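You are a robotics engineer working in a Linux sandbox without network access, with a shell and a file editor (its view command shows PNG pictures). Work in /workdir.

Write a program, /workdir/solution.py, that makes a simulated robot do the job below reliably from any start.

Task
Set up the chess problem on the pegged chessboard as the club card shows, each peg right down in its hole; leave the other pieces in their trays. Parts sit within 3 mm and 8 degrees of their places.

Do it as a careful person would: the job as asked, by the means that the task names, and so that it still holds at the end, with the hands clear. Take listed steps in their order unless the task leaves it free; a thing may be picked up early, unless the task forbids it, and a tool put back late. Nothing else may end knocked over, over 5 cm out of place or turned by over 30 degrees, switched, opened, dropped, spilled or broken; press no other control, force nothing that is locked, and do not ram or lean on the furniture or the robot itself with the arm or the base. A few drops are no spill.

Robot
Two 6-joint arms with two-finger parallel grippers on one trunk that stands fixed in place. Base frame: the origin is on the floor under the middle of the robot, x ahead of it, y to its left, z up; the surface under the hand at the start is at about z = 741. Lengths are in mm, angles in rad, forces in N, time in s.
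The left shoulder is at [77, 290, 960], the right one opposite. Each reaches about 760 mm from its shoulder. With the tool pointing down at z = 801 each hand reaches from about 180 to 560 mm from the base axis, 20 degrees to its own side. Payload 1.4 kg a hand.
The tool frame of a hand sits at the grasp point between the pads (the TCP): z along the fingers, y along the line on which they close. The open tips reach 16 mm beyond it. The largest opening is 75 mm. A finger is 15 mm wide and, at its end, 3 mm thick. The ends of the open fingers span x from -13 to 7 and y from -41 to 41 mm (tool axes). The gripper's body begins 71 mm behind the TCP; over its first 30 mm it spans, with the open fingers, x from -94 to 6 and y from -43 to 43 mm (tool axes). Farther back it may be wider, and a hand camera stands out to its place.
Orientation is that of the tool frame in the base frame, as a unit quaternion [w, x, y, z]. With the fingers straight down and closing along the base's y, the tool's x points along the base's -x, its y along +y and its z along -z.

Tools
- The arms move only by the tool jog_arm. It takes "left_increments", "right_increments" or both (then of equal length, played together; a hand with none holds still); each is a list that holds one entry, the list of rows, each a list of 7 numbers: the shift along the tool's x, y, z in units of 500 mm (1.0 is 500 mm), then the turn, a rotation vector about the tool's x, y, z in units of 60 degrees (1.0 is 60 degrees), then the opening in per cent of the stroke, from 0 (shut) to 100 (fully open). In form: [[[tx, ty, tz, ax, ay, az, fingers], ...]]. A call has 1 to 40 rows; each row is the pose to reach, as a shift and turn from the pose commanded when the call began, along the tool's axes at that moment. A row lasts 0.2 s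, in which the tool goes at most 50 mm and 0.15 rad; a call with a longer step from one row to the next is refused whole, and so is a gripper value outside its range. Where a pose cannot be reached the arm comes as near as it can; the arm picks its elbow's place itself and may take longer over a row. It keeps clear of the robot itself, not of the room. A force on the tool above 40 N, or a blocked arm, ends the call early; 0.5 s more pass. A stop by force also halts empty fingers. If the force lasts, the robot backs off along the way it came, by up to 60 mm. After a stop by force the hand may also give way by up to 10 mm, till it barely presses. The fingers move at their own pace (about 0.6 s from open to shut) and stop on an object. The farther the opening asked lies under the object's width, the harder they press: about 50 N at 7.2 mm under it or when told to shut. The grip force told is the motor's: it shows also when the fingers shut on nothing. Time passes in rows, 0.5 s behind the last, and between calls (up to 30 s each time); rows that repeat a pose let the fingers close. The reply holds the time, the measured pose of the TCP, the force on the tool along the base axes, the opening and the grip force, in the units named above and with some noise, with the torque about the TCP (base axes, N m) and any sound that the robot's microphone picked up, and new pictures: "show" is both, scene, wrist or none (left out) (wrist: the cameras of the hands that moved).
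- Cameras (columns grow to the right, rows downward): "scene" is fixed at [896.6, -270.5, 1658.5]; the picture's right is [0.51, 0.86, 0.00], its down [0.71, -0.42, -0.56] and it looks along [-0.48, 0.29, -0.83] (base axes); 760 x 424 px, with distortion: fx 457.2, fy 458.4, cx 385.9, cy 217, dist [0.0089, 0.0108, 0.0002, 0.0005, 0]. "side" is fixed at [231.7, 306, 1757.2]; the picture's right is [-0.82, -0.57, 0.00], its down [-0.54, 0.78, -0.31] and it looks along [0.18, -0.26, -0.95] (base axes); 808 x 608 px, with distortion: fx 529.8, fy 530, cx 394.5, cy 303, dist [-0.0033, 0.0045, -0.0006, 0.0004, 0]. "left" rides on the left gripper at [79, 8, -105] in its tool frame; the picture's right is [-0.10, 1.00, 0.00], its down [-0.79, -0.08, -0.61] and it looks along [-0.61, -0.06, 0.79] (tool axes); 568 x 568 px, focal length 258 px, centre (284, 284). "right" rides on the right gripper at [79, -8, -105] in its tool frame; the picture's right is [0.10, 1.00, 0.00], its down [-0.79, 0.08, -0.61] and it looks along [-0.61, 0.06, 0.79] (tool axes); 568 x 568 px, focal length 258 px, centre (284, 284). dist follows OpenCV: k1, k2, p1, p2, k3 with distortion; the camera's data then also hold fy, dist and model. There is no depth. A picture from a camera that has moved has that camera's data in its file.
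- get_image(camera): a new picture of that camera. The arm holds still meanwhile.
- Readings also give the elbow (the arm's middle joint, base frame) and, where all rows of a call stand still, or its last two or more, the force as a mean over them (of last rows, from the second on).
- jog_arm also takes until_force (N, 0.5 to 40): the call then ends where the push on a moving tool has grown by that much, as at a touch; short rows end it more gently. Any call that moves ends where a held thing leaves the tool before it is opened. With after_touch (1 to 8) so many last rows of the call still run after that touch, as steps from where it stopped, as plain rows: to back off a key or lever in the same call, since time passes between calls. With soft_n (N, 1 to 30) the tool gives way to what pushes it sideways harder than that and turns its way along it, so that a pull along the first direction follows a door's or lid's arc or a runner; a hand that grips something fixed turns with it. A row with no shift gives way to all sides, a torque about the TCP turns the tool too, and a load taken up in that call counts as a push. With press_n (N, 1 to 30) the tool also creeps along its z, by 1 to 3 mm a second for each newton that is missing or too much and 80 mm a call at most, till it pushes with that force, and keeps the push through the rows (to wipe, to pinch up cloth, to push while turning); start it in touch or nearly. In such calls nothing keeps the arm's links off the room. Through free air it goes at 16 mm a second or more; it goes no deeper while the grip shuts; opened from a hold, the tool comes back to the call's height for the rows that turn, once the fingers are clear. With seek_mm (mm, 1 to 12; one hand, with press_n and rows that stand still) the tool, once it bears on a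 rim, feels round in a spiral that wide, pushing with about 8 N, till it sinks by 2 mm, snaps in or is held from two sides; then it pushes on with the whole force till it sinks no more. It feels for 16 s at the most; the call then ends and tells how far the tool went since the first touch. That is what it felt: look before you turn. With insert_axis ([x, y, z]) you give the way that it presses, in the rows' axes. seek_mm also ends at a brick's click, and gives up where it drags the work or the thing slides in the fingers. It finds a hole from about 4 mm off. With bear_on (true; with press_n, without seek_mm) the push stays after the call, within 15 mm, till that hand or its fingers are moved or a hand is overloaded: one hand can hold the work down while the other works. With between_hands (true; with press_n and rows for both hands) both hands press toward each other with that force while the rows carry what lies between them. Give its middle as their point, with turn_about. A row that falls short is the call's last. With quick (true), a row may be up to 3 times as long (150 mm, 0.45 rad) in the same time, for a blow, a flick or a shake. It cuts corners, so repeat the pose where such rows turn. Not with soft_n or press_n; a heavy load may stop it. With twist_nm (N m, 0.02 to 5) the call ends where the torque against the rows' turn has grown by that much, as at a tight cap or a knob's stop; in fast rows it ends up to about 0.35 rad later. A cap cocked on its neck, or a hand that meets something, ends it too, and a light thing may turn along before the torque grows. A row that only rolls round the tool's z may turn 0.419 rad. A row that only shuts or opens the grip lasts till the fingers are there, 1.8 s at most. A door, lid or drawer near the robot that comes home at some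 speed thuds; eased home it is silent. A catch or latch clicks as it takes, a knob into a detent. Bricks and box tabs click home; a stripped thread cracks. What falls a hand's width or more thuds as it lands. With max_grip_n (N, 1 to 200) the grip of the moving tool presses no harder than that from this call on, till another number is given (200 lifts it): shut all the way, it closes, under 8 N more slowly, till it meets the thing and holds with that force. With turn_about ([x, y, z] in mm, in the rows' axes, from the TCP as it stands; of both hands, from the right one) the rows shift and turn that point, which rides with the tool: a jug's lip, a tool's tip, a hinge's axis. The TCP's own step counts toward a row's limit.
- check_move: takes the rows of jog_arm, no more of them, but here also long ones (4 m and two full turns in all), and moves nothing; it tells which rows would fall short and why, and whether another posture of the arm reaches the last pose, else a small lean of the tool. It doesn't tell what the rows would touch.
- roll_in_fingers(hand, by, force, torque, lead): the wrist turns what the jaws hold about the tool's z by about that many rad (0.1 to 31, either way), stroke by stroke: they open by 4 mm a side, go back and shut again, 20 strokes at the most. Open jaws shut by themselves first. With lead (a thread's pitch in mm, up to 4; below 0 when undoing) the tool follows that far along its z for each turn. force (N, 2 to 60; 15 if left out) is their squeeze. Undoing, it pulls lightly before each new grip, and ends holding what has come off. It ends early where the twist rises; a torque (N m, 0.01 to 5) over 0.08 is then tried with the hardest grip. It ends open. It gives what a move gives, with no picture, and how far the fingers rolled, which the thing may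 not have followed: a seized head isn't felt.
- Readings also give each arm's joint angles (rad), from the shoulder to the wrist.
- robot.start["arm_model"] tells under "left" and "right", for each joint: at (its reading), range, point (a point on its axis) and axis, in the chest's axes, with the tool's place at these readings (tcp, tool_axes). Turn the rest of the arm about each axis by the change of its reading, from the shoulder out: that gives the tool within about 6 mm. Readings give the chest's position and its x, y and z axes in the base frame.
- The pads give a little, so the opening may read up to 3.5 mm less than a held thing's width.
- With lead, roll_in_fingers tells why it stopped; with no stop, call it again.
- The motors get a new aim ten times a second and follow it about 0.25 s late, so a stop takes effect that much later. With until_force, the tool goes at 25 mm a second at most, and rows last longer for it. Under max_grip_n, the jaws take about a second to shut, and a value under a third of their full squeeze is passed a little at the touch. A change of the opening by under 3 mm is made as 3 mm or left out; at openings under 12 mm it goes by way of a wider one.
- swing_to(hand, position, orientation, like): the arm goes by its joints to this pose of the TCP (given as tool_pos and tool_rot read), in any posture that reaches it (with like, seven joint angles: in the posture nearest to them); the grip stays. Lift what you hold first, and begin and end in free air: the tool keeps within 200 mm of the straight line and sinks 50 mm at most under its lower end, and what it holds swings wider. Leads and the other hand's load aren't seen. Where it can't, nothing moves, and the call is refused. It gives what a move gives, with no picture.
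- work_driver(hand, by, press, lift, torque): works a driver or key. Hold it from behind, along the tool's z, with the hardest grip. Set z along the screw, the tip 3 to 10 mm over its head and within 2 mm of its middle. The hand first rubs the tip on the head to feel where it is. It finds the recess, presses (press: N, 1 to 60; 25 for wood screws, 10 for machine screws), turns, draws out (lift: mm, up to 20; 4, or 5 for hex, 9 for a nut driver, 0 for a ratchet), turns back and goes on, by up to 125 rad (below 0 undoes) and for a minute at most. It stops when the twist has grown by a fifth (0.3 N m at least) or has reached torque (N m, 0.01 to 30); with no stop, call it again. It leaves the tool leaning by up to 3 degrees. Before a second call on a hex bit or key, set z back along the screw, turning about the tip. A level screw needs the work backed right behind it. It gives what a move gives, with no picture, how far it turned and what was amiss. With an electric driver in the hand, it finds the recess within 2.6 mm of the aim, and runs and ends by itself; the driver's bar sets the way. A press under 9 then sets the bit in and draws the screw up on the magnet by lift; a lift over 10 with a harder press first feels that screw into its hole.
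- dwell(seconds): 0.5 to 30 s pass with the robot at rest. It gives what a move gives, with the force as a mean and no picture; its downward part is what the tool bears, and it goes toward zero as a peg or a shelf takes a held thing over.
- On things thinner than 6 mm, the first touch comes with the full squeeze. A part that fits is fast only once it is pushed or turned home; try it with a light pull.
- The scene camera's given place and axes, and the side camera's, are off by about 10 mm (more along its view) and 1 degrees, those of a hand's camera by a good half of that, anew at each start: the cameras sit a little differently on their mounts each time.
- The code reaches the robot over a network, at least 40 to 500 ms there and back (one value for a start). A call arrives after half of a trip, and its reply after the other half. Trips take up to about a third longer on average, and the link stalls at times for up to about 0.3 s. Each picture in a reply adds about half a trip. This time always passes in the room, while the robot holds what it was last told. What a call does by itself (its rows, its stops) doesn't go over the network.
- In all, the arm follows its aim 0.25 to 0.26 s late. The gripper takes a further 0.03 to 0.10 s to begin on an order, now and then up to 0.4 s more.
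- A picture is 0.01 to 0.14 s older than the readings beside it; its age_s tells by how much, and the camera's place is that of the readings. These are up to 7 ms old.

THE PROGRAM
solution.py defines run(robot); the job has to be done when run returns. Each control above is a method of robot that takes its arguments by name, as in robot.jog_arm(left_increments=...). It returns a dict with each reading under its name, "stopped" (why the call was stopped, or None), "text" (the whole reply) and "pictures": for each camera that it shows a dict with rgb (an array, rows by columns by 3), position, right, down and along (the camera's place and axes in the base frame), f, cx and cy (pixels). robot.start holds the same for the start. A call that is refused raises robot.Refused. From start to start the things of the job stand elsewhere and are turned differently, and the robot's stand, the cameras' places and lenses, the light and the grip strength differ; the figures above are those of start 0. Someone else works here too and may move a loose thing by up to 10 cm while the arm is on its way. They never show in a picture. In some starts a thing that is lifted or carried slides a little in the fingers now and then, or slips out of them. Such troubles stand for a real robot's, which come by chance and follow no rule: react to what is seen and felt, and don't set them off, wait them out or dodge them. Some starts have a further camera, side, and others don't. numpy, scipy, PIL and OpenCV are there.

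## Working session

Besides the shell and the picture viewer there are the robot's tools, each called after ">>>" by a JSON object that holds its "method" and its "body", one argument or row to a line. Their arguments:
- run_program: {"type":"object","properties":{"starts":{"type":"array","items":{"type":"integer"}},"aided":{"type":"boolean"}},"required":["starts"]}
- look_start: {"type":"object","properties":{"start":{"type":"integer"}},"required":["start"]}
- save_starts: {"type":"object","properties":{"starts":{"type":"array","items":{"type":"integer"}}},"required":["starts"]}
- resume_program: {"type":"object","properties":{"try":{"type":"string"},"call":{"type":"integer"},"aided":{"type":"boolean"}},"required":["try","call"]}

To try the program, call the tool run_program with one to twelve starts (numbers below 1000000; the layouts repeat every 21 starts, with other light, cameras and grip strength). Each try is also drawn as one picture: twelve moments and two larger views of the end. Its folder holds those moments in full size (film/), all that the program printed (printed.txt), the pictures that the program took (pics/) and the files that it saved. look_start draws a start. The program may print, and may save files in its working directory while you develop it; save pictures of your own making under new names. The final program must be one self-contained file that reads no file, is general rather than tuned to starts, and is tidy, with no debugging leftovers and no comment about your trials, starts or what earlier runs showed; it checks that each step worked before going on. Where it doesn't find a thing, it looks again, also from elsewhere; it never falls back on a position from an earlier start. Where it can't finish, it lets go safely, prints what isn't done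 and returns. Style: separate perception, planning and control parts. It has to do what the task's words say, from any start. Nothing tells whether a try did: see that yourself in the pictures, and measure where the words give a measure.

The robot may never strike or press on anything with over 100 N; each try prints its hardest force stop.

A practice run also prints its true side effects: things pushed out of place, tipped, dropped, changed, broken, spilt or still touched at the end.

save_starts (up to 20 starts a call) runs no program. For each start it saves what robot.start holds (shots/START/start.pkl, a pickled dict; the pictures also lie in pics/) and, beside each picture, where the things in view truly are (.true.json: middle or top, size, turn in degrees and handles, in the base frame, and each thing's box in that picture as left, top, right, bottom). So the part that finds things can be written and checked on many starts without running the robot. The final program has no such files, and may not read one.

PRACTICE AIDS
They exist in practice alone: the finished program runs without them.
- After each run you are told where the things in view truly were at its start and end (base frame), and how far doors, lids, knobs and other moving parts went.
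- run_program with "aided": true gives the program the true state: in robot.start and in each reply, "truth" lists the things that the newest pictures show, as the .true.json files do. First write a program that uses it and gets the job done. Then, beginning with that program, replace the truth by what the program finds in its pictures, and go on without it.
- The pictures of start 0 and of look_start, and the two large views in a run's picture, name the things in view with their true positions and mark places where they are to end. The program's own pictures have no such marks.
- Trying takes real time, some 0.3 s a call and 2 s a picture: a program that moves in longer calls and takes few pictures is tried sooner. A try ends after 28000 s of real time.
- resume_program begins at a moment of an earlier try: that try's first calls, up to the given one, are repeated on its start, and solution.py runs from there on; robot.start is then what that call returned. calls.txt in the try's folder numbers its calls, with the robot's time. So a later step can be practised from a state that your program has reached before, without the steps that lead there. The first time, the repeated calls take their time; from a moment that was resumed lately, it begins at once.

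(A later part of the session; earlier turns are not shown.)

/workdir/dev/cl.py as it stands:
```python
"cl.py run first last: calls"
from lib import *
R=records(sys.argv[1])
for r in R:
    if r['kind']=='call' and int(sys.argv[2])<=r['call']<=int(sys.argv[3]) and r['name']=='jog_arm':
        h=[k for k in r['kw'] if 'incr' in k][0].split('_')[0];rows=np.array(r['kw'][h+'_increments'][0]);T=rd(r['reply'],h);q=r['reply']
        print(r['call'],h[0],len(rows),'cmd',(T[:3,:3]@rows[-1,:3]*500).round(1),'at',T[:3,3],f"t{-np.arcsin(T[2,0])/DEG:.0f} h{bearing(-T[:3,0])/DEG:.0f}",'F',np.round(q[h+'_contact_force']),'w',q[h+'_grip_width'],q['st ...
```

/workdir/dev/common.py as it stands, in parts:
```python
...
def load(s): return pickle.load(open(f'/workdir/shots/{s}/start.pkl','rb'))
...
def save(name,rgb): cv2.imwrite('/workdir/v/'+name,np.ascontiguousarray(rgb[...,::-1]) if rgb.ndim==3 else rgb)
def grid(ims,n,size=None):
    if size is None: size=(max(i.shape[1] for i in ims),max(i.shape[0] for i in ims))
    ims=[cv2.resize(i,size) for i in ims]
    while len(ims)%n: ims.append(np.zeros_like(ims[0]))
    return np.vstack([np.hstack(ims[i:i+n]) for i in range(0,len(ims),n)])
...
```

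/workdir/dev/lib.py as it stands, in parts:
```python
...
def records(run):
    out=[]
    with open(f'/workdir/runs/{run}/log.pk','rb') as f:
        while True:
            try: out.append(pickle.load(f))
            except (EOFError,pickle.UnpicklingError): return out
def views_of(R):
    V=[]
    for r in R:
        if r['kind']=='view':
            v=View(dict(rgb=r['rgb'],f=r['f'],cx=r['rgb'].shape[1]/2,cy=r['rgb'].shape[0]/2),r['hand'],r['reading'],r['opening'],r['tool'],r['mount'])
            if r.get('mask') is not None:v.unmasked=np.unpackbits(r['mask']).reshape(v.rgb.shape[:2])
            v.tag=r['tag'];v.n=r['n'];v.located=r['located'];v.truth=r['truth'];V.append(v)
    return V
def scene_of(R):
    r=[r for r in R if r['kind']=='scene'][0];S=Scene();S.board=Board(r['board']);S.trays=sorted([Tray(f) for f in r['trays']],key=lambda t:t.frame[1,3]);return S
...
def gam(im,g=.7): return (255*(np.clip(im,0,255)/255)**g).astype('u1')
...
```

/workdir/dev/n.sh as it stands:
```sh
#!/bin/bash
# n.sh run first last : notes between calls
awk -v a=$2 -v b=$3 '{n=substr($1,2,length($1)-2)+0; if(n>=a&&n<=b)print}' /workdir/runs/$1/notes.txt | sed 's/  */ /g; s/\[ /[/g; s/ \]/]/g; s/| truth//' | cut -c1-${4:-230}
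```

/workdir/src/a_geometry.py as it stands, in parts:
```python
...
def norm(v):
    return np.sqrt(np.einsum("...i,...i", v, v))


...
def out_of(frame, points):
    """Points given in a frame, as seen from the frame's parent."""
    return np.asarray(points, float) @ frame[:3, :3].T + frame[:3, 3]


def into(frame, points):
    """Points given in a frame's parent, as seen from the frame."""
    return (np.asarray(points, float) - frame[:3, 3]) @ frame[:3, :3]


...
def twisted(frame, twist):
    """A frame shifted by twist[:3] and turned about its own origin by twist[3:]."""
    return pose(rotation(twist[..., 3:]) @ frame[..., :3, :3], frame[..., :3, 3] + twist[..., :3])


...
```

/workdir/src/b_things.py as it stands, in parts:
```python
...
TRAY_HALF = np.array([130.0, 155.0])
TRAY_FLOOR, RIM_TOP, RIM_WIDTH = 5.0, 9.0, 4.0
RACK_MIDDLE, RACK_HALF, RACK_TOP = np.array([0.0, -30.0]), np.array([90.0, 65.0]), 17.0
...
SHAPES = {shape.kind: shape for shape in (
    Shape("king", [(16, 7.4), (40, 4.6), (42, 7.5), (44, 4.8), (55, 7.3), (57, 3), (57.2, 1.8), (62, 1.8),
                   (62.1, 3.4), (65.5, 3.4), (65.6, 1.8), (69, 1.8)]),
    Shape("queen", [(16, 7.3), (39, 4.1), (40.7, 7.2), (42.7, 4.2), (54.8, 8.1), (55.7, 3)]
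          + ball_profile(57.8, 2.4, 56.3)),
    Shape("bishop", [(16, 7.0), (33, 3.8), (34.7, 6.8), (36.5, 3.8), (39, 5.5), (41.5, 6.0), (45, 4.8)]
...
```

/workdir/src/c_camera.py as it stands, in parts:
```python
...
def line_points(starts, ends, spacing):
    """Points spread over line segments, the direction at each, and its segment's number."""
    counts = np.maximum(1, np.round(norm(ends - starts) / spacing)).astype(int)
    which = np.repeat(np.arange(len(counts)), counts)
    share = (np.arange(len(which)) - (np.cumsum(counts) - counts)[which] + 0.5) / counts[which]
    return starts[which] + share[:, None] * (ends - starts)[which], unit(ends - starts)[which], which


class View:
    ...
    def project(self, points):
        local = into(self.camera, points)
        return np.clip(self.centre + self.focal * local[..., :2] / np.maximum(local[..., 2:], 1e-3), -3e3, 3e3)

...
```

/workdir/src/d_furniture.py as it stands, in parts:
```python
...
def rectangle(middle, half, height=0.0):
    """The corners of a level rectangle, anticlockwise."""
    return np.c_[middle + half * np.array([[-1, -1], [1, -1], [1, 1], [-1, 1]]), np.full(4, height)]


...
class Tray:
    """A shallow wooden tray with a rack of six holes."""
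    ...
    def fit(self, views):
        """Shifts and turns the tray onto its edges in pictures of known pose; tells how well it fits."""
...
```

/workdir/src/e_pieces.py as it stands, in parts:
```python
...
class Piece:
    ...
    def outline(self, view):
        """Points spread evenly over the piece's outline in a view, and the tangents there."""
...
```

```bash
cd /workdir/dev && export OMP_NUM_THREADS=1 OPENBLAS_NUM_THREADS=1; cat > ov.py <<'E'
"ov.py run:n ... : crops round the fingertips with the tray's model and the fit drawn in"
from lib import *
ims=[];cache={}
for a in sys.argv[1:]:
    run,ns=a.split(':')
    R=records(run);V={v.n:v for v in views_of(R) if str(v.n) in ns.split(',')}
    for n in map(int,ns.split(',')):
        v=V[n];sc=[r for r in R if r['kind']=='scene' and r['call']<=n][-1]
        c=out_of(v.tool,[0,0,16]);u=v.project(c)-[0,25];size=480;z=size/230;M=np.array([[z,0,size/2-z*u[0]],[0,z,size/2-z*u[1]]])
        im=cv2.warpAffine(gam(v.rgb),M,(size,size),flags=cv2.INTER_CUBIC)
        def dots(P,col):
            P=P[into(v.camera,P)[:,2]>20]
            for q in v.project(P)*z+M[:,2]:
                if np.abs(q).max()<2000:cv2.circle(im,tuple(q.round().astype(int).tolist()),1,col,-1)
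        for F in sc['trays']:
            for mid,half,h,col in ((0,TRAY_HALF,RIM_TOP,(255,0,0)),(0,TRAY_HALF-4,RIM_TOP,(255,0,255)),(RACK_MIDDLE,RACK_HALF,RACK_TOP,(0,0,255))):
                r=rectangle(mid,half,h);dots(out_of(F,line_points(r,np.roll(r,1,0),5.)[0]),col)
        for r in R:
            if r['kind']=='fit' and n in r['views']:
                p=Piece(r['piece'][0],SHAPES[r['piece'][1]],r['piece'][2]);dots(p.outline(v)[0][::2],(0,255,0))
        cv2.putText(im,f'{run} {n}',(5,18),0,.6,(255,255,0),2);ims.append(im)
save('ov.png',grid(ims,min(3,len(ims))))
E
python3 ov.py 023_start13:334,351,395,417,450,485
cat > ft.py <<'E'
"ft.py runs: when the furniture truly moved"
from lib import *
for run in sys.argv[1:]:
    R=records(run);last={};o=[]
    for r in R:
        for t in (r.get('reply') or {}).get('truth') or []:
            if 'chessboard' in t['name'] or 'chessmen' in t['name']:
                p=np.r_[t['centre'][:2],t['yaw']];q=last.setdefault(t['name'],p)
                if np.abs((p-q)*[1,1,2]).max()>1.5:o.append(f"{r['call']}{t['name'][0]}{(p-q).round(0).astype(int).tolist()}");last[t['name']]=p
    print(run,*o[:14])
E
python3 ft.py $(ls ../runs | grep "^02[0-3]")
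```

```text
020_start0
020_start8
021_start10
021_start11 614w[2, 1, 0]
021_start12
021_start2 361p[2, -1, 0] 649p[2, -1, 0]
021_start3
021_start4
021_start5 403w[-1, -9, 0]
021_start6 75b[1, 2, -1]
022_start2
023_start13 374w[0, -4, 0] 422w[0, 2, 0] 424w[-2, 3, 0] 467w[1, -6, -1] 468w[1, -6, -1] 863w[0, -3, 0] 864w[0, -5, -1] 887w[1, 2, 0] 888w[-3, 2, -1] 891w[-166, -247, -64] 893w[-10, -23, 0] 894w[3, 0, 0] 896w[-8, -4, -1] 898w[12, 21, -1]
023_start14
023_start15
023_start16 190b[2, 2, -1] 745w[1, 3, 0] 746w[1, 0, -1]
023_start17 548w[10, 1, 0]
023_start19
023_start20 426w[-20, -6, 11] 428w[0, 2, 0] 430w[0, -2, 1] 641w[9, 5, 0]
023_start5 231w[-2, -1, 1]
023_start6
```

View /workdir/v/ov.png

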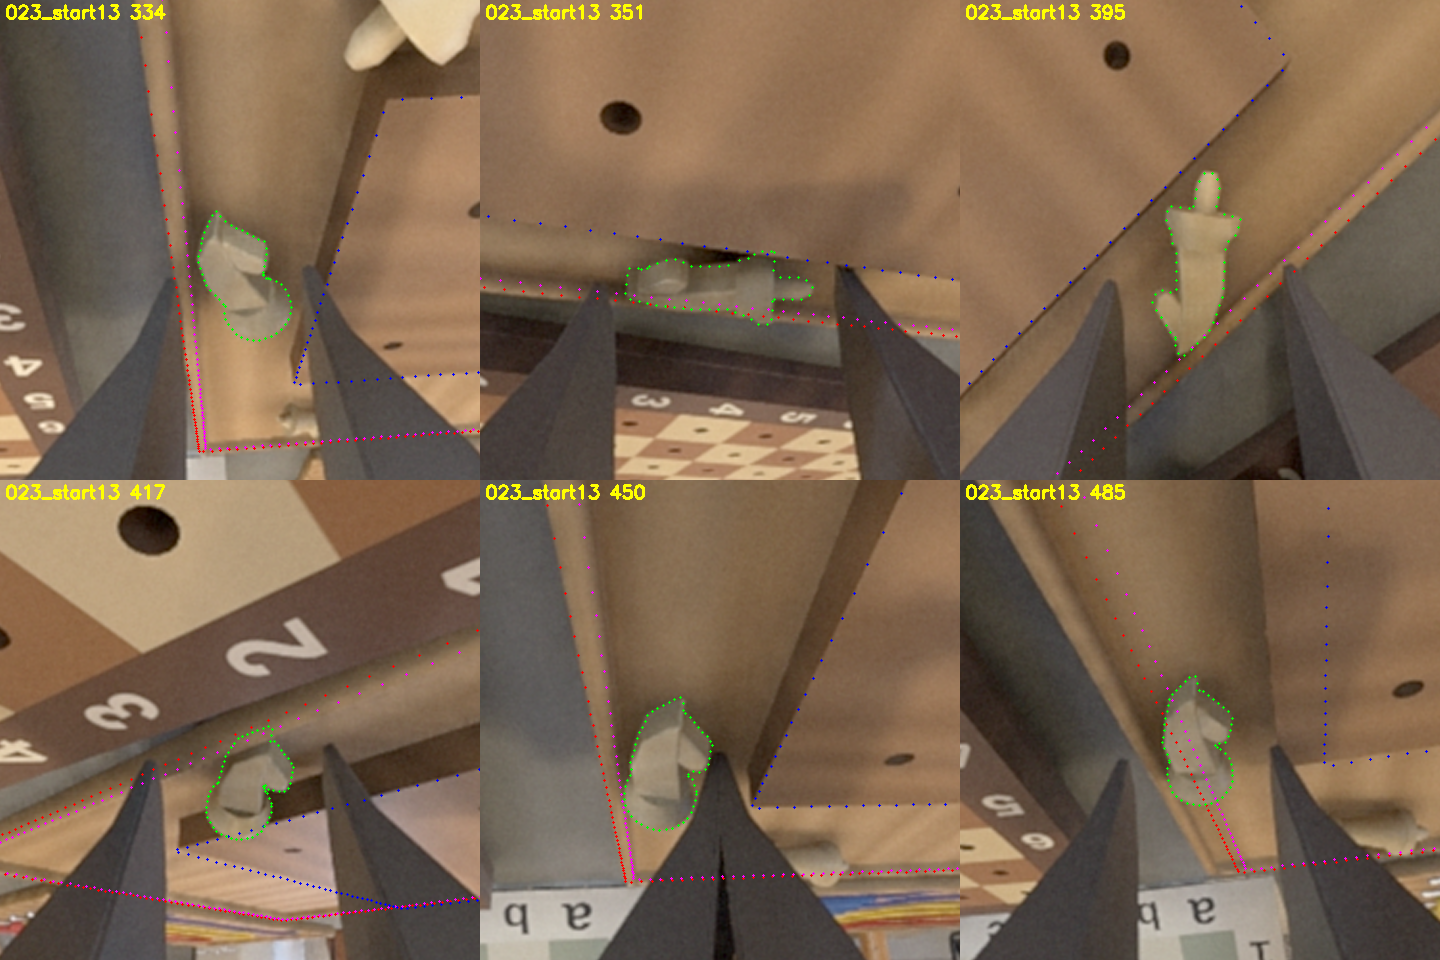

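```bash
cd /workdir/dev && export OMP_NUM_THREADS=1 OPENBLAS_NUM_THREADS=1; ./n.sh 023_start6 0 9999 215 | grep -A4 "PLAN . white queen" | grep -v "^--\|locate\|ADVANCE" | head -24;  ./n.sh 023_start6 0 9999 270| grep "PLAN S white queen\|found white queen" | sed 's/d\[.*risk/risk/; s/d\[.*//'; python3 ov.py 023_start6:$(./n.sh 023_start6 0 9999 | grep -A4 "PLAN . white queen" | grep "aim\|SETB" | sed 's/^\[\([0-9]*\).*/\1/' | uniq | head -9 | tail -9| paste -sd,)
```

```text
[449] PLAN T white queen [686.8 286. 754.3] tilt 92 head 30  d[-0.4 -0.3 -0.7] tilt 92 @449 risk 4.0 left s 40 open 31 [690.4 288. 764.6] tilt 40 head 30 roll -0 skew 0 pad [2.3 -0. 12.] to [324.9 12.1 750.]
[451] LOSE aim white queen [686.8 286. 754.3] tilt 92 head 30  d[-27. -72.4 -0.7] tilt 92 @451
[451] SETBACK things round the white queen aren't where they were
[451] RECOVER 0.10/0.10 things round the white queen aren't where they were
[464] PLAN S white queen [713.1 358.2 754.1] tilt 92 head 52  d[-0.7 -0.2 -0.9] tilt 92 @464 risk 2.2 left s 13.0 open 0 [678.2 355.3 765.4] tilt 40 head 7 roll -0 skew 45 pad [-10.7 -13.2 23.] to [11.8 -9.3 -0.]
[466] aim 0.73 shift [-0.1 0.7 -1.] togo [3.9 2. -53.5] lead [0.3 0.5 1.1]
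[468] aim 0.73 shift [0.6 -0.5 -0.6] togo [-5.9 -0.5 -24.5] lead [-0.2 0.1 -2.7]
[486] PLAN S white queen [718.6 354.8 753.8] tilt 92 head 56  d[-0.2 -0.4 -1.2] tilt 92 @486 risk 3.6 left s 13.0 open 0 [684. 349.1 765.1] tilt 40 head 11 roll 0 skew 45 pad [-10.7 -13.2 23.] to [12.5 -8.3 -0.]
[488] aim 0.69/0.78 shift [0.4 0.1 -0.9] togo [1.8 -0.1 -55.] lead [0.4 -0.4 -1.2]
[490] aim 0.70 shift [0.3 -0.6 -0.5] togo [-1. -0.5 -22.] lead [1.3 -0.2 -1.8]
[496] aim 0.62 shift [0.8 -0.1 0.7] togo [1.1 -0.2 2.4] lead [1.2 0.3 2.2]
[506] PLAN S white queen [721.1 353.1 754.8] tilt 95 head 60  d[-1.5 0. -0.2] tilt 92 @506 risk 4.8 left s 0.0 open 0 [691.7 316.6 764.9] tilt 40 head 15 roll 0 skew 45 pad [-7.8 6.7 16.4] to [11.6 19.8 -0.]
[508] aim 0.70/0.69 shift [-0.7 -1. -1.] togo [-0. 1.4 -55.4] lead [0. 0.6 0.8]
[510] aim 0.67 shift [-0.7 -1.6 -1.4] togo [0.1 0.3 -25.4] lead [0.4 1.7 0.1]
[516] aim 0.69 shift [-0.5 -2.4 -1.6] togo [0.7 -2. 1.3] lead [0. 0.4 0.5]
[519] aim 0.68 shift [-0.4 -2.7 -1.5] togo [1. -2. 1.2] lead [0.9 0.1 2.]
[533] PLAN S white queen [725.5 360. 753.9] tilt 92 head 52  d[-0.4 -0. -1.1] tilt 92 @533 risk 4.9 left s 13.0 open 0 [690.5 356.6 765.3] tilt 40 head 7 roll 0 skew 45 pad [-10.7 -13.2 23.] to [11.9 -9.1 -0.]
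[535] aim 0.44/0.78 shift [-0.7 -0.2 -0.9] togo [1.5 -0.9 -58.8] lead [1.6 -0.8 -0.9]
[537] aim 0.77 shift [-0.3 -1.9 -1.5] togo [-1.6 -0.8 -20.5] lead [-0.2 0.8 -0.5]
[541] aim 0.63 shift [-0.8 -1.4 -2.] togo [-1.2 -0.6 -0.5] lead [-0.8 -0.3 -1.6]
[553] PLAN S white queen [730.3 356.5 754.2] tilt 93 head 65  d[-0.5 -0.3 -0.8] tilt 92 @553 risk 6.1 left s 60.1650793519723 open 0 [734.7 388.7 770.3] tilt 48 head 5 roll 0 skew 60 pad [7.6 -5.7 17.8] to [-6.4 -13
[555] aim 0.59/0.61 shift [-1.5 -0.3 -0.1] togo [-2.3 -1.7 -53.5] lead [-0.6 -1.2 -3.6]
[557] aim 0.56 shift [-0.8 -2.2 0.3] togo [1.6 -0.6 -13.3] lead [0.2 0.1 -1.3]
[573] PLAN S white queen [728.5 346.9 754.] tilt 93 head 62  d[-0.9 0. -1.] tilt 92 @573 risk 6.0 left s 13.0 open 0 [694.5 340. 768.] tilt 40 head 2 roll 0 skew 60 pad [-11.2 -9.2 26.6] to [13.3 -7. -0.]
[43] found white queen [686.6 285.9 754.3] tilt 93 head 29  
[460] found white queen [713.6 358.2 754.] tilt 92 head 51  
[464] PLAN S white queen [713.1 358.2 754.1] tilt 92 head 52  risk 2.2 left s 13.0 open 0 [678.2 355.3 765.4] tilt 40 head 7 roll -0 skew 45 pad [-10.7 -13.2 23.] to [11.8 -9.3 -0.]
[482] found white queen [718.6 354.8 753.7] tilt 92 head 56  
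[486] PLAN S white queen [718.6 354.8 753.8] tilt 92 head 56  risk 3.6 left s 13.0 open 0 [684. 349.1 765.1] tilt 40 head 11 roll 0 skew 45 pad [-10.7 -13.2 23.] to [12.5 -8.3 -0.]
[506] PLAN S white queen [721.1 353.1 754.8] tilt 95 head 60  risk 4.8 left s 0.0 open 0 [691.7 316.6 764.9] tilt 40 head 15 roll 0 skew 45 pad [-7.8 6.7 16.4] to [11.6 19.8 -0.]
[529] found white queen [725.4 360.1 754.1] tilt 92 head 53  
[533] PLAN S white queen [725.5 360. 753.9] tilt 92 head 52  risk 4.9 left s 13.0 open 0 [690.5 356.6 765.3] tilt 40 head 7 roll 0 skew 45 pad [-10.7 -13.2 23.] to [11.9 -9.1 -0.]
[549] found white queen [730.6 356.5 753.9] tilt 92 head 65  
[553] PLAN S white queen [730.3 356.5 754.2] tilt 93 head 65  risk 6.1 left s 60.1650793519723 open 0 [734.7 388.7 770.3] tilt 48 head 5 roll 0 skew 60 pad [7.6 -5.7 17.8] to [-6.4 -13.5 0.]
[569] found white queen [728.6 346.9 754.] tilt 93 head 62  
[573] PLAN S white queen [728.5 346.9 754.] tilt 93 head 62  risk 6.0 left s 13.0 open 0 [694.5 340. 768.] tilt 40 head 2 roll 0 skew 60 pad [-11.2 -9.2 26.6] to [13.3 -7. -0.]
[760] found white queen [733. 344.6 754.2] tilt 92 head 77  
[843] found white queen [732.9 344.7 754.2] tilt 92 head 77  
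[926] found white queen [731.9 344.5 754.2] tilt 92 head 77  
```

View /workdir/v/ov.png

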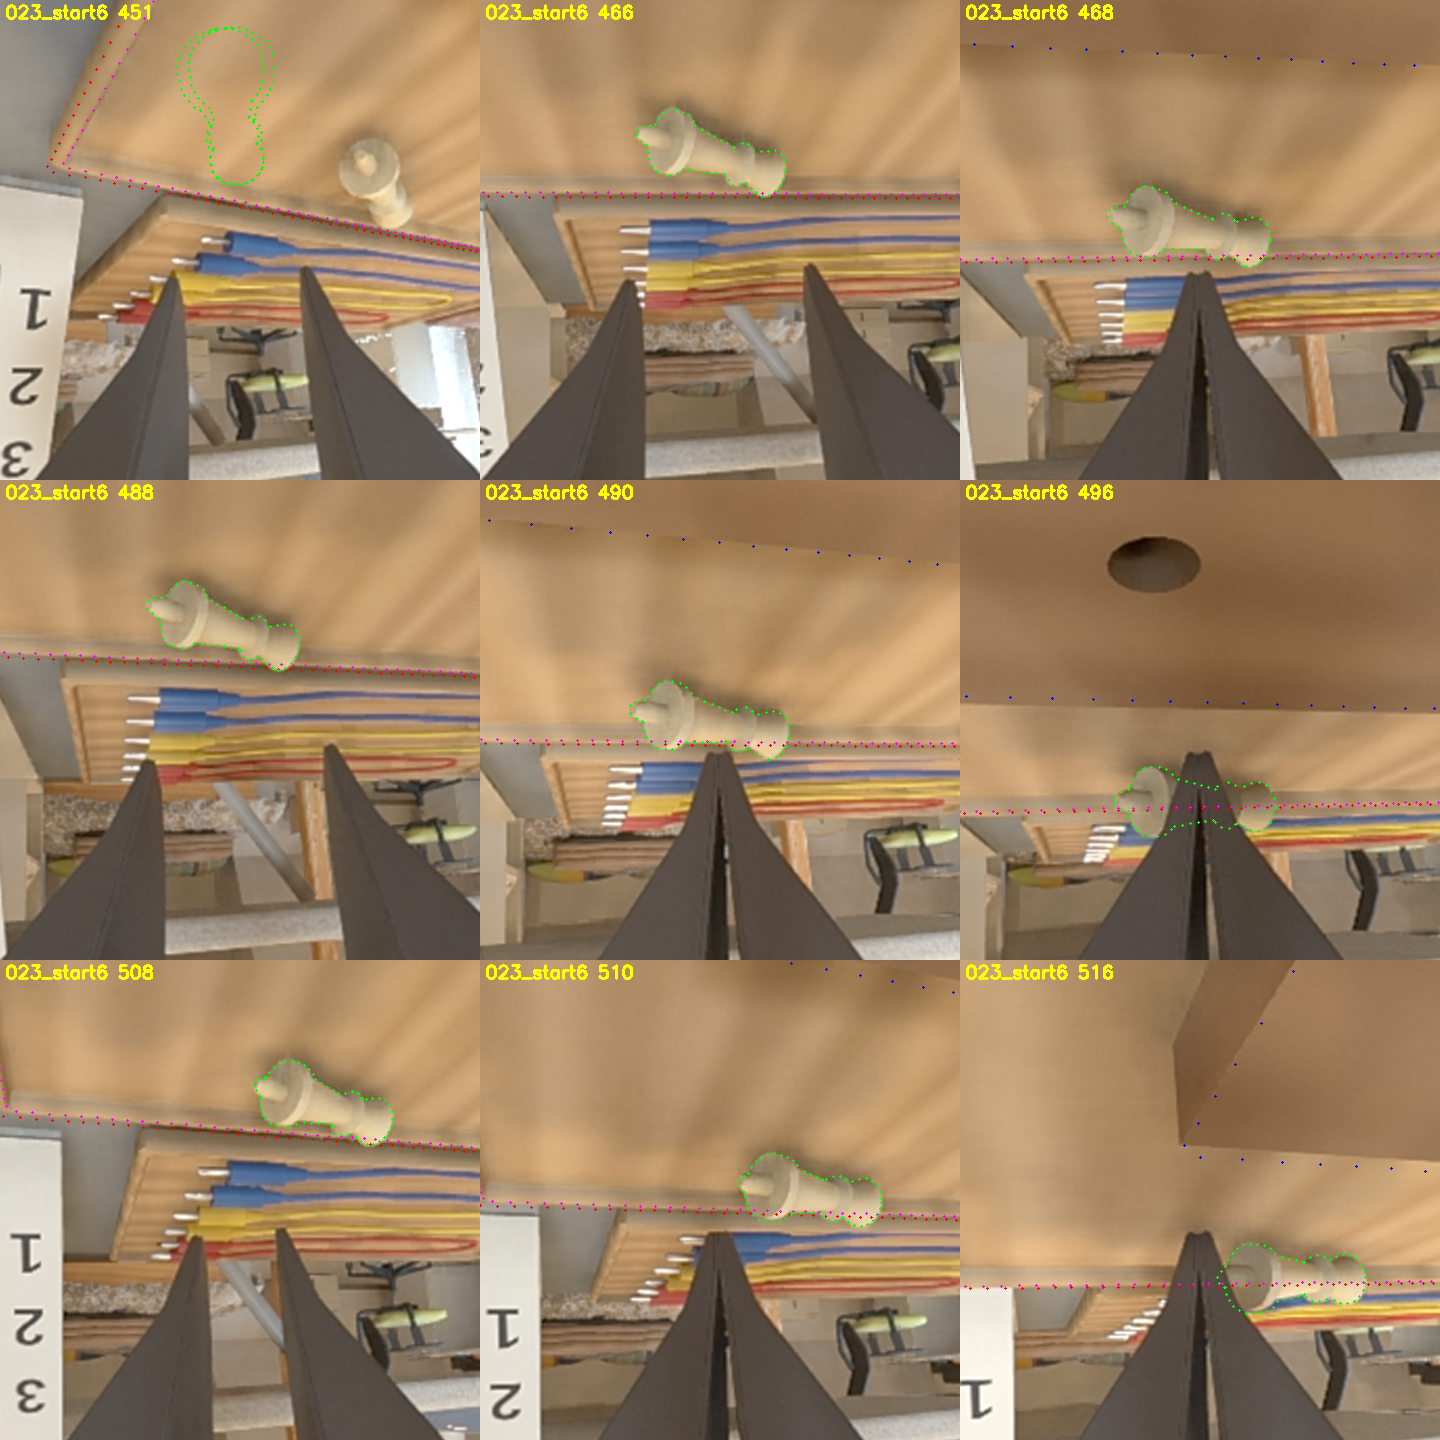

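```bash
cd /workdir/dev && export OMP_NUM_THREADS=1 OPENBLAS_NUM_THREADS=1; cat q7.py; grep -n "def joints_for" -B22 -A42 ../src/a_geometry.py; ls ../runs/023_start6 | grep state | tr '\n' ' '
```

```text
"q7.py run call colour kind square: simulate shoves + route"
from lib import *
from g1 import desc
def td(T): return f"{T[:3,3]} tilt {-np.arcsin(T[2,0])/DEG:.0f} head {bearing(-T[:3,0])/DEG:.0f}"
def near_state(run,n):
    n=min((int(f.split('_')[-1][:-3]) for f in glob.glob(f'../runs/{run}/state_*')),key=lambda k:abs(k-int(n)));return state(f'{run}/state_{n}')
if __name__=='__main__':
  for arg in sys.argv[1:]:
    run,n,sq=arg.split(':');c,st=near_state(run,n);S=c.scene;p=[p for p in S.pieces if p.name==S.problem[sq] and not S.is_seated(p)][0]
    for i in range(4):
        t=time.time();r=Router(S,[a.eye for a in c.arms.values()],p);print(arg,p,p.middle.round(),f'head {bearing(p.axis)/DEG:.0f} taking {r.taking_risk:.1f}',end=' ')
        s=plan_shove(r.rooms.values(),p) if r.taking_risk>1.6 else Shove()
        if s.risk+.6<r.taking_risk:
            print(f'shove {s.risk:.1f}',s.hold.hand,s.hold.height,s.stroke.round(),td(p.frame@s.hold.tool),f'{time.time()-t:.0f}s');p.frame=shoved(p,s.hold.height,s.stroke-5*unit(s.stroke)).frame
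        else:
            ro=r.route_to([standing_in(p,S.board.hole(sq))]);print(f'route {ro.risk:.1f}',desc(p,ro),f'{time.time()-t:.0f}s');break
140-def shoulder(hand):
141-    return JOINT_OFFSETS[0] * [1, SIDE[hand], 1]
142-
143-
144-def arm_chain(hand, joints):
145-    """For joint angles: the joints' places, their axes and the tool's pose."""
146-    axes, place, places, directions = np.eye(3), np.zeros(joints.shape[:-1] + (3,)), [], []
147-    for k in range(6):
148-        place = place + axes @ JOINT_OFFSETS[k]
149-        axes = axes @ about(JOINT_AXES[k], joints[..., k])
150-        places.append(place)
151-        directions.append(axes @ JOINT_AXES[k])
152-    axes = axes @ TOOL_AXES_AT_ZERO
153-    flip = np.array([1, SIDE[hand], 1])
154-    return (np.stack(places, -2) * flip, np.stack(directions, -2) * flip * SIDE[hand],
155-            mirrored(hand, pose(axes, place + axes @ WRIST_TO_TCP)))
156-
157-
158-def tool_at(hand, joints):
159-    return arm_chain(hand, joints)[2]
160-
161-
162:def joints_for(hand, tool):
163-    """The joint angles for tool poses, and the arm's slack there: about how many mm the
164-    tool stays inside the limits of joints and reach (negative if it is beyond them)."""
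165-    tool = mirrored(hand, tool)
166-    wrist = tool[..., :3, 3] - tool[..., :3, :3] @ WRIST_TO_TCP - JOINT_OFFSETS[0]
167-    swing = -bearing(wrist)
168-    axes = about(UP, swing) @ tool[..., :3, :3] @ TOOL_AXES_AT_ZERO.T
169-    pitch = np.arctan2(-axes[..., 0, 1], -axes[..., 2, 1]) % (2 * np.pi)
170-    bend = np.arccos(np.clip(axes[..., 1, 1], -1, 1))
171-    roll = np.arctan2(-axes[..., 1, 0], axes[..., 1, 2])
172-    out = norm(wrist[..., :2]) - JOINT_OFFSETS[1, 0] - WRIST_LINK * np.sin(pitch)
173-    rise = wrist[..., 2] - WRIST_LINK * np.cos(pitch)
174-    span = np.hypot(out, rise)
175-    fold = np.arccos(np.clip((span**2 - UPPER_ARM**2 - FOREARM**2) / (2 * UPPER_ARM * FOREARM), -1, 1))
176-    lift = np.arctan2(out, rise) - np.arctan2(FOREARM * np.sin(fold), UPPER_ARM + FOREARM * np.cos(fold))
177-    elbow = fold + STRAIGHT_ELBOW
178-    joints = np.stack([swing, lift, elbow, pitch - lift - elbow, bend, roll], -1)
179-    room = np.minimum(joints - JOINT_RANGE[:, 0], JOINT_RANGE[:, 1] - joints).min(-1)
180-    return joints, np.minimum(200 * room, UPPER_ARM + FOREARM - span)
181-
182-
183-def facing(heading, tilt=0.0):
184-    """Tool axes with the camera looking toward a heading and the fingers pointing down, then
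185-    tilted so that they point ahead, which lowers the camera."""
186-    return about(UP, heading) @ np.diag([-1.0, 1.0, -1.0]) @ about(EY, -np.asarray(tilt))
state_126.pk state_168.pk state_273.pk state_324.pk state_349.pk state_369.pk state_377.pk state_443.pk state_452.pk state_460.pk state_478.pk state_482.pk state_502.pk state_525.pk state_529.pk state_545.pk state_549.pk state_564.pk state_569.pk state_592.pk state_60.pk state_652.pk state_777.pk state_782.pk state_786.pk state_860.pk state_865.pk state_869.pk state_943.pk state_948.pk state_952.pk 
```

```bash
cd /workdir/dev && export OMP_NUM_THREADS=1 OPENBLAS_NUM_THREADS=1; ./n.sh 023_start20 412 434 250 | sed 's/d\[.*risk/risk/; s/ d\[.*//'; python3 cl.py 023_start20 420 431; ./n.sh 023_start17 530 550 250| sed 's/d\[.*risk/risk/; s/ d\[.*//'; python3 cl.py 023_start17 543 549
```

```text
[416] PLAN H white queen [551.3 158.1 754.3] tilt 77 head 34  risk 2.2 left s 53.5 open 41 [568.8 171.4 768.3] tilt -6 head 46 roll -10 skew -15 pad [-1.5 -0. 9.] to [602.9 -16.2 783.1]
[418] aim 0.82 shift [0.2 -0. -0.5] togo [5.9 -8.3 -56.7] lead [-1.6 -2. -1.5]
[420] aim 0.82 shift [0.3 -0. -0.4] togo [4.6 -3.6 -26.6] lead [0.2 -1.9 -2.2]
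[425] aim 0.79 shift [0.3 0.1 -0.6] togo [0.1 0.6 0.] lead [0.6 -0.9 -1.5]
[429] held 0.79/0.79 open 14.8 pivot [1.8 -0.7 9.6] gamma 74 out -1 dtip [3.4 0.5 0.3] tilt 78 
[431] held 0.72/0.74 open 14.8 pivot [2. -0.2 9.2] gamma 74 out -1 dtip [0.2 0.2 -0.4] tilt 13 tip [1.1 3.4 32.9] 
421 l 3 cmd [ 1.6 -0.7 -3.6] at [555.9 193.1 797.8] t-4 h45 F [-4.  1.  1.] w 41.0 
422 l 7 cmd [  2.2  -2.  -21.3] at [557.4 190.5 776.6] t-4 h45 F [-2.  0.  1.] w 41.0 
423 l 2 cmd [ 0.8  0.  -1.1] at [557.2 190.2 775.6] t-4 h45 F [-4. -0.  1.] w 41.0 
424 l 2 cmd [ 1. -0.  0.] at [558.8 190.8 775.6] t-4 h45 F [-5.  1.  1.] w 41.0 
426 l 3 cmd [0. 0. 0.] at [560.4 190.7 775.3] t-3 h43 F [3. 1. 3.] w 15.2 
427 l 6 cmd [-0.3 -0.2 17.4] at [562.4 193.1 786.6] t-3 h44 F [ 2. -0. -4.] w 14.8 
428 l 4 cmd [-0.3 -0.2 14. ] at [562.3 193.6 800. ] t-3 h44 F [ 1.  1. -4.] w 14.8 
430 l 22 cmd [-179.8   32.5  -97.7] at [596.5   0.7 874.3] t65 h-80 F [ 1. -0. -1.] w 14.8 
[531] held 0.68/0.63 open 10.8 pivot [-2.8 -0.2 4.2] gamma 18 out -0 dtip [-0.1 -0.4 0.] tilt 1 tip [-0.8 0.1 -9.8] 
[535] seated 0.74 white pawn [474.3 62.9 772.7] tilt 0 head 0 
[535] ADVANCE g1 0 surprises 0 cpu 196
[540] PLAN H white king [411. 448.8 754.3] tilt 93 head -132  risk 3.1 left s 54 open 48 [397.1 431.5 765.4] tilt -28 head -101 roll 1 skew -30 pad [-3.2 -0. 12.] to [444.8 57.6 787.5]
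[542] aim 0.82 shift [-0.1 -0.2 0.3] togo [3.1 -1.3 -54.5] lead [1.5 -0.3 -0.5]
[544] aim 0.80 shift [-0. -0.1 0.1] togo [-0.2 0.9 -25.8] lead [1.1 -0.1 -1.4]
[547] aim 0.79 shift [-0.1 -0.1 -0.] togo [0.2 0.3 -0.4] lead [1.3 0.9 -0.7]
[549] SETBACK the left arm stopped short (stopped in row 2 (left hand): the held thing left the tool; the commanded pose is now the measured one)
[549] RECOVER the left arm stopped short (stopped in row 2 (left hand): the held thing left the tool; the commanded pose is now the measured one)
[550] ADVANCE g1 1 surprises 0 cpu 203
543 l 7 cmd [  2.2  -0.7 -30.1] at [379.6 443.6 789.9] t-28 h-100 F [-1.  0.  2.] w 47.7 
545 l 3 cmd [-0.6  0.9 -3.7] at [378.2 444.2 786.2] t-28 h-100 F [0. 0. 2.] w 47.7 
546 l 7 cmd [  0.7   0.1 -21. ] at [379.  443.7 764.3] t-28 h-100 F [-0.  1.  0.] w 47.7 
548 l 3 cmd [0. 0. 0.] at [377.7 448.6 769. ] t-30 h-100 F [-1. -0. -0.] w 0.0 stopped in row 2 (left hand): the held thing left the tool; the commanded pose is now the measured one
```

```bash
cd /workdir/dev && export OMP_NUM_THREADS=1 OPENBLAS_NUM_THREADS=1; ./n.sh 023_start16 0 9999 260 | grep "PLAN\|SETB" | grep -B1 "SETB" | sed 's/d\[.*risk/risk/; s/ to \[.*//' | cut -c1-200 | grep -v "^--"; python3 ov.py 023_start20:425 023_start17:547 023_start16:$(./n.sh 023_start16 0 9999 | grep "SETB.*get down" | sed 's/^\[\([0-9]*\).*/\1/' | head -4| paste -sd,)
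```

```text
[72] PLAN T black rook [474.6 -147.5 755.] tilt 92 head -3  risk 4.4 right s 26 open 39 [475.3 -148.3 766.9] tilt 20 head -21 roll 6 skew 15 pad [2.2 0. 12.]
[82] SETBACK the fingers don't get down to the black rook
[88] PLAN T black rook [474.6 -147.5 755.] tilt 92 head -3  risk 4.9 right s 26 open 33 [476.2 -145.5 766.8] tilt 20 head -15 roll -8 skew 15 pad [2.2 0. 12.]
[100] SETBACK the fingers don't get down to the black rook
[106] PLAN T black rook [474.6 -147.5 755.] tilt 92 head -3  risk 5.4 right s 26 open 28 [478. -146.1 766.8] tilt -4 head -18 roll -8 skew 15 pad [-1. -0. 12.]
[120] SETBACK the fingers don't get down to the black rook
[126] PLAN T black rook [474.6 -147.5 755.] tilt 92 head -3  risk 5.6 right s 26 open 39 [475.3 -148.3 766.9] tilt 20 head -21 roll 6 skew 15 pad [2.2 0. 12.]
[135] SETBACK the fingers don't get down to the black rook
[141] PLAN T black rook [474.6 -147.5 755.] tilt 92 head -3  risk 6.2 right s 26 open 21 [474.2 -146.1 766.5] tilt 27 head 1 roll -7 skew -0 pad [2.3 0. 12.]
[154] SETBACK the right arm stopped short (stopped in row 7 (right hand): the held thing left the tool; the commanded pose is now the measured one)
[159] PLAN T black rook [475.4 -148.5 755.1] tilt 92 head -1  risk 6.1 right s 26 open 33 [478. -146.9 765.4] tilt 0 head -16 roll -7 skew 15 pad [-0.9 0. 10.5]
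[173] SETBACK the fingers don't get down to the black rook
[208] PLAN T black knight [554.9 -142.2 752.4] tilt 93 head 178  risk 6.7 right s 24.4 open 67 [554.9 -143.2 764.1] tilt 8 head 88 roll -0 skew 87 pad [0.6 0. 11.7]
[210] SETBACK things round the black knight aren't where they were
[717] PLAN T white queen [526.8 273.8 754.6] tilt 92 head 180  risk 3.2 left s 53.5 open 34 [501.4 273.9 764.2] tilt 12 head -0 roll 0 skew -0 pad [0.1 -0. 10.5]
[730] SETBACK the fingers don't get down to the white queen
[760] PLAN H white queen [361.5 149.2 750.1] tilt 91 head 94  risk 1.6 left s 53.5 open 34 [359.8 175.8 760.] tilt -31 head 94 roll -0 skew 0 pad [-2.6 -0. 10.5]
[776] SETBACK the left arm stopped short (stopped in row 7 (left hand): the held thing left the tool; the commanded pose is now the measured one)
```

View /workdir/v/ov.png

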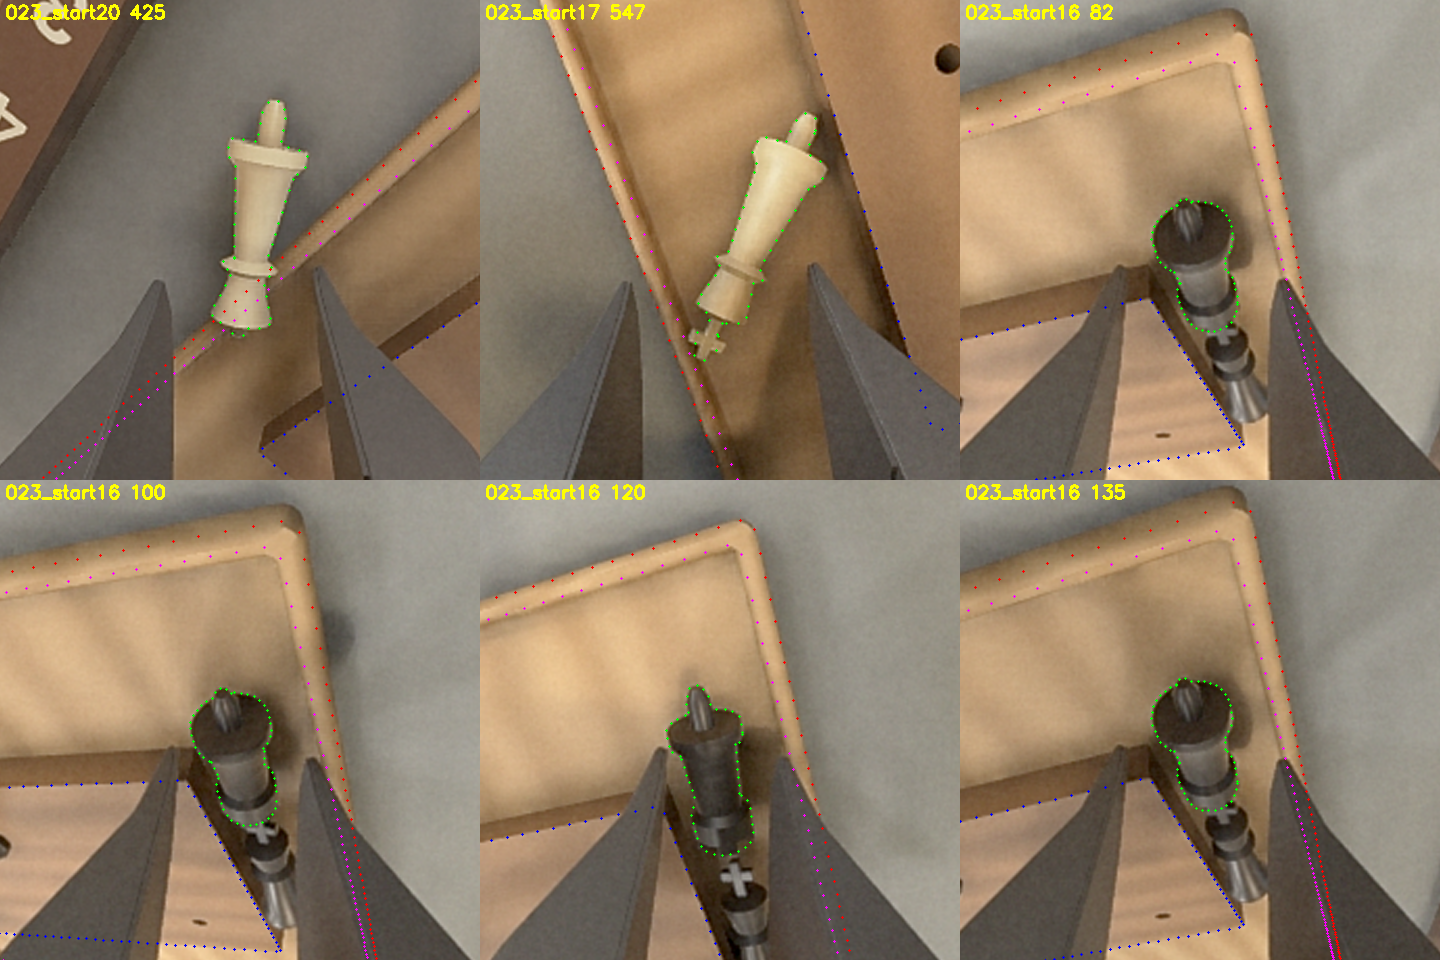

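```bash
cd /workdir/dev && export OMP_NUM_THREADS=1 OPENBLAS_NUM_THREADS=1; for r in $(ls ../runs | grep "^0[12][0-9]"); do f=../runs/$r/notes.txt; [ -f $f ] && echo -n "$r:$(grep -c PLAN $f)/$(grep 'SETBACK.*left the tool' $f | sed 's/.*row \([0-9]*\).*/r\1/' | paste -sd,) "; done | sed 's/_start/s/g'; echo
cat ../runs/02[0-3]*/notes.txt | grep " aim .*lead" | sed 's/.*togo//; s/lead//; s/[][]//g' | python3 -c "
import numpy as np,sys
a=np.loadtxt(sys.stdin);l=np.hypot(a[:,3],a[:,4]);hi=a[:,2]<-18
print('lead high',np.percentile(l[hi],[50,90,99,100]).round(1),'low',np.percentile(l[~hi],[50,90,95,98,100]).round(1),len(l[~hi]))
print('z lead low',np.percentile(a[~hi,5],[2,5,10,50,90]).round(1),'togo xy',np.percentile(np.hypot(a[~hi,0],a[~hi,1]),[50,90,97]).round(1))"
python3 cl.py 023_start13 424 424; grep -h " held " ../runs/023_start1[45]/notes.txt | sed 's/.*open \([0-9.]*\).*/\1/' | sort -n | uniq -c | awk '$1>5{printf "%s(%s) ",$2,$1}'; grep -n "def overviews" -A12 ../src/i_paths.py
```

```text
010s0:0/ 011s0:0/ 012s0:0/ 013s1:11/ 013s14:0/ 014s1:0/ 014s11:0/ 014s14:0/ 014s3:0/ 014s7:0/ 014s9:0/ 015s1:12/ 015s14:11/ 016s0:24/ 016s11:14/ 016s18:14/ 016s3:27/r4 016s7:15/r8 016s9:16/ 017s3:1/ 020s0:11/ 020s8:19/ 021s10:12/ 021s11:11/ 021s12:16/ 021s2:16/r25 021s3:16/ 021s4:14/ 021s5:14/ 021s6:15/ 022s2:8/r4 023s13:25/r8 023s14:11/ 023s15:14/ 023s16:25/r7,r7 023s17:13/r2 023s19:17/ 023s20:13/r4 023s5:12/ 023s6:16/r7 
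lead high [ 1.2  2.9 16.4 17.4] low [ 1.4  5.7 10.7 12.8 16.4] 422
z lead low [-11.8 -10.4  -7.5  -1.9   0.7] togo xy [0.9 2.  2.6]
424 l 3 cmd [0. 0. 0.] at [571.4 126.6 761. ] t35 h58 F [-2.  0.  9.] w 0.0 
10.7(13) 10.8(41) 13.2(13) 13.3(14) 15.0(11) 15.5(10) 15.7(8) 15.8(14) 45:def overviews(hand):
46-    """Tool poses high over the table, from the hand's own side inward; then further ones."""
47-    return [mirrored(hand, pose(facing(heading * DEG, tilt * DEG), [x, y, TABLE + height]))
48-            for x, y, height, heading, tilt in (
49-                (420, 310, 280, 10, 18), (425, 200, 280, -8, 18), (430, 100, 265, -22, 22), (450, 0, 230, -40, 30),
50-                (500, 60, 180, -30, 25), (520, 180, 230, 0, 25), (480, 300, 250, -20, 22), (360, 180, 250, 0, 8))]
51-
52-
53-def viewpoints(room, target, distance, margin, aside=0.0):
54-    """Reachable, free tool poses from which the camera sees a target clear of the fingers, by
55-    some angle aside from the picture's middle."""
56-    radial = bearing(target - shoulder(room.hand))
57-    heading, tilt, pitch = lattice(np.arange(-120, 121, 15), np.arange(-30, 56, 10), [8, 22]).T * DEG
```

```bash
cd /workdir/dev && export OMP_NUM_THREADS=1 OPENBLAS_NUM_THREADS=1; for r in 016_start3 016_start7 021_start2 022_start2 023_start13 023_start16 023_start20 023_start6; do ./n.sh $r 0 9999 300 | awk -v r=$r '/PLAN/{p=$3" "$4" "$5; for(i=1;i<=NF;i++)if($i=="s")p=p" s"$(i+1); h=""} / held [0-9]/{h=$0; sub(/dtip.*/,"",h); sub(/held [^ ]*/,"",h)} /SETBACK.*left the tool/{print r,p,h,$1; s=1} /found/{if(s){x=$0; sub(/ head.*/,"",x); print "     ",x; s=0}}'; done; python3 cl.py 023_start13 541 545; python3 cl.py 023_start16 772 776
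```

```text
016_start3 H black rook s40  [563]
      [573] found black rook [316. -0.4 750.2] tilt 92
016_start7 H black king s54 [129]  open 13.6 pivot [-3.5 0. 13.2] gamma 62 out -0  [130]
      [139] found black king [590.8 -65.3 771.4] tilt 93
021_start2 H black pawn s33 [652]  open 11.0 pivot [-4.3 -0.5 6.2] gamma 30 out -0  [656]
      [665] found black pawn [331.6 165.3 749.5] tilt 100
022_start2 H white queen s53.5  [446]
      [455] found white queen [322.9 62. 750.] tilt 92
023_start13 H white queen s53.5 [543]  open 14.8 pivot [-4. -0.1 13.3] gamma 59 out 2  [545]
      [554] found white queen [395.9 -13.1 750.3] tilt 92
023_start16 T black rook s26  [154]
      [159] found black rook [475.4 -148.5 755.1] tilt 92
023_start16 H white queen s53.5 [774]  open 14.9 pivot [-4.4 0.2 12.9] gamma 60 out -4  [776]
      [785] found white queen [420.1 127.2 750.3] tilt 92
023_start20 H white king s54  [617]
      [623] found white pawn [433.4 222.5 754.4] tilt 100
023_start6 H white knight s35  [368]
      [377] found white knight [331.7 151.7 749.3] tilt 95
541 l 6 cmd [-0.1 -0.1 19.3] at [339.7  40.6 771.1] t-35 h-120 F [-0. -1. -2.] w 14.8 
542 l 4 cmd [-0.1 -0.  14. ] at [339.7  40.2 785.5] t-35 h-120 F [ 0. -3. -2.] w 14.8 
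544 l 21 cmd [206.8  88.4 114.5] at [401.6   7.2 811.6] t-4 h-84 F [ 2. -2. -0.] w 0.0 stopped in row 8 (left hand): the held thing left the tool; the commanded pose is now the measured one
772 l 6 cmd [-0.1  0.  17.9] at [350.8 166.2 769.5] t-30 h94 F [ 2. -1. -2.] w 14.9 
773 l 4 cmd [-0. -0. 14.] at [351.3 165.7 783.7] t-30 h94 F [-0.  1. -2.] w 14.9 
775 l 27 cmd [ 110.2 -170.2  155.6] at [401.8 147.9 798.7] t-22 h49 F [-1.  0.  0.] w 0.0 stopped in row 7 (left hand): the held thing left the tool; the commanded pose is now the measured one
```

```bash
cd /workdir/dev && export OMP_NUM_THREADS=1 OPENBLAS_NUM_THREADS=1; cat > q30.py <<'E'
from lib import *
def head(run):
    out=[]
    with open(f'/workdir/runs/{run}/log.pk','rb') as f:
        while True:
            r=pickle.load(f);out.append(r)
            if r['call']>70:return out
rng=np.random.default_rng(0)
for run in sys.argv[1:]:
    R=head(run);S=scene_of(R);V=[v for v in views_of(R) if v.tag=='over'];o=[]
    for h,tray in zip(('right','left'),S.trays):
        W=[v for v in V if v.hand==h];o.append(''.join('x' if v.located else '.' for v in W))
        for idx in ([1],[1,2],[2]):
            e=[];a=[]
            for k in range(2):
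                t=Tray(twisted(tray.frame,np.r_[rng.normal(0,5,2),0,0,0,rng.normal(0,.02)]));ws=[W[i] for i in idx if W[i].located]
                if not ws:e.append(99);a.append(0);continue
                a.append(t.fit(ws));c=rectangle(0,TRAY_HALF);e.append(norm(out_of(t.frame,c)-out_of(tray.frame,c)).max())
            o.append('%.1f/%.2f'%(max(e),min(a)))
    print(run[-7:],*o)
E
python3 q30.py $(ls ../runs | grep "^02[013]")
```

```text
_start0 .xxx 0.3/0.71 0.4/0.80 0.6/0.46 xxxx 0.2/0.94 0.2/0.88 0.4/0.52
_start8 .xxx 0.3/0.88 0.1/0.87 0.2/0.73 xxx. 0.2/0.94 0.1/0.91 0.3/0.41
start10 .xxx 0.2/0.92 0.4/0.92 0.7/0.87 xxx. 0.4/0.70 0.4/0.86 1.8/0.33
start11 .xxx 0.1/0.83 0.2/0.82 0.3/0.77 xxx. 0.5/0.56 0.3/0.71 2.1/0.17
start12 .xxx 0.2/0.89 0.2/0.89 0.2/0.88 xxx. 0.2/0.60 0.1/0.76 2.6/0.20
_start2 ..xx 99.0/0.00 0.2/0.89 0.2/0.89 xxx. 0.2/0.52 0.3/0.61 1.8/0.11
_start3 .xxx 0.1/0.87 0.2/0.87 0.1/0.77 xxx. 0.6/0.66 0.3/0.79 0.5/0.31
_start4 .xxx 0.2/0.89 0.1/0.87 0.3/0.81 xxx. 0.2/0.55 0.1/0.70 1.8/0.18
_start5 .xxx 0.3/0.88 0.2/0.88 0.4/0.90 xxx. 0.2/0.85 0.2/0.88 1.7/0.33
_start6 .xxx 0.2/0.88 0.2/0.82 0.4/0.64 xxx. 0.3/0.89 0.2/0.86 0.4/0.41
start13 xxxx 0.5/0.89 0.3/0.86 0.3/0.36 .xxx 0.4/0.86 0.5/0.84 0.7/0.67
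start14 .xxx 0.6/0.89 0.4/0.83 0.3/0.50 xxxx 0.3/0.74 0.1/0.88 0.7/0.33
start15 .xxx 0.6/0.78 0.3/0.75 0.3/0.60 .xx.. 0.3/0.65 0.3/0.87 1.4/0.30
start16 .xxx 0.5/0.85 0.4/0.75 0.3/0.82 xxx. 0.1/0.73 0.1/0.89 0.3/0.33
start17 .xxx 0.1/0.85 0.1/0.80 0.3/0.71 xxx. 0.2/0.58 0.4/0.73 2.0/0.17
start19 .xxx 0.4/0.88 0.1/0.85 0.5/0.82 xxx. 0.2/0.79 0.2/0.85 2.2/0.32
start20 .xxx 0.4/0.86 0.2/0.86 0.1/0.49 xxxx 0.5/0.80 0.2/0.78 0.7/0.55
_start5 .xxx 0.1/0.87 0.1/0.87 0.1/0.84 xxx. 0.2/0.84 0.2/0.88 1.9/0.33
_start6 .xxx 0.3/0.87 0.1/0.83 0.3/0.68 xxx. 0.2/0.91 0.2/0.89 0.2/0.41
```

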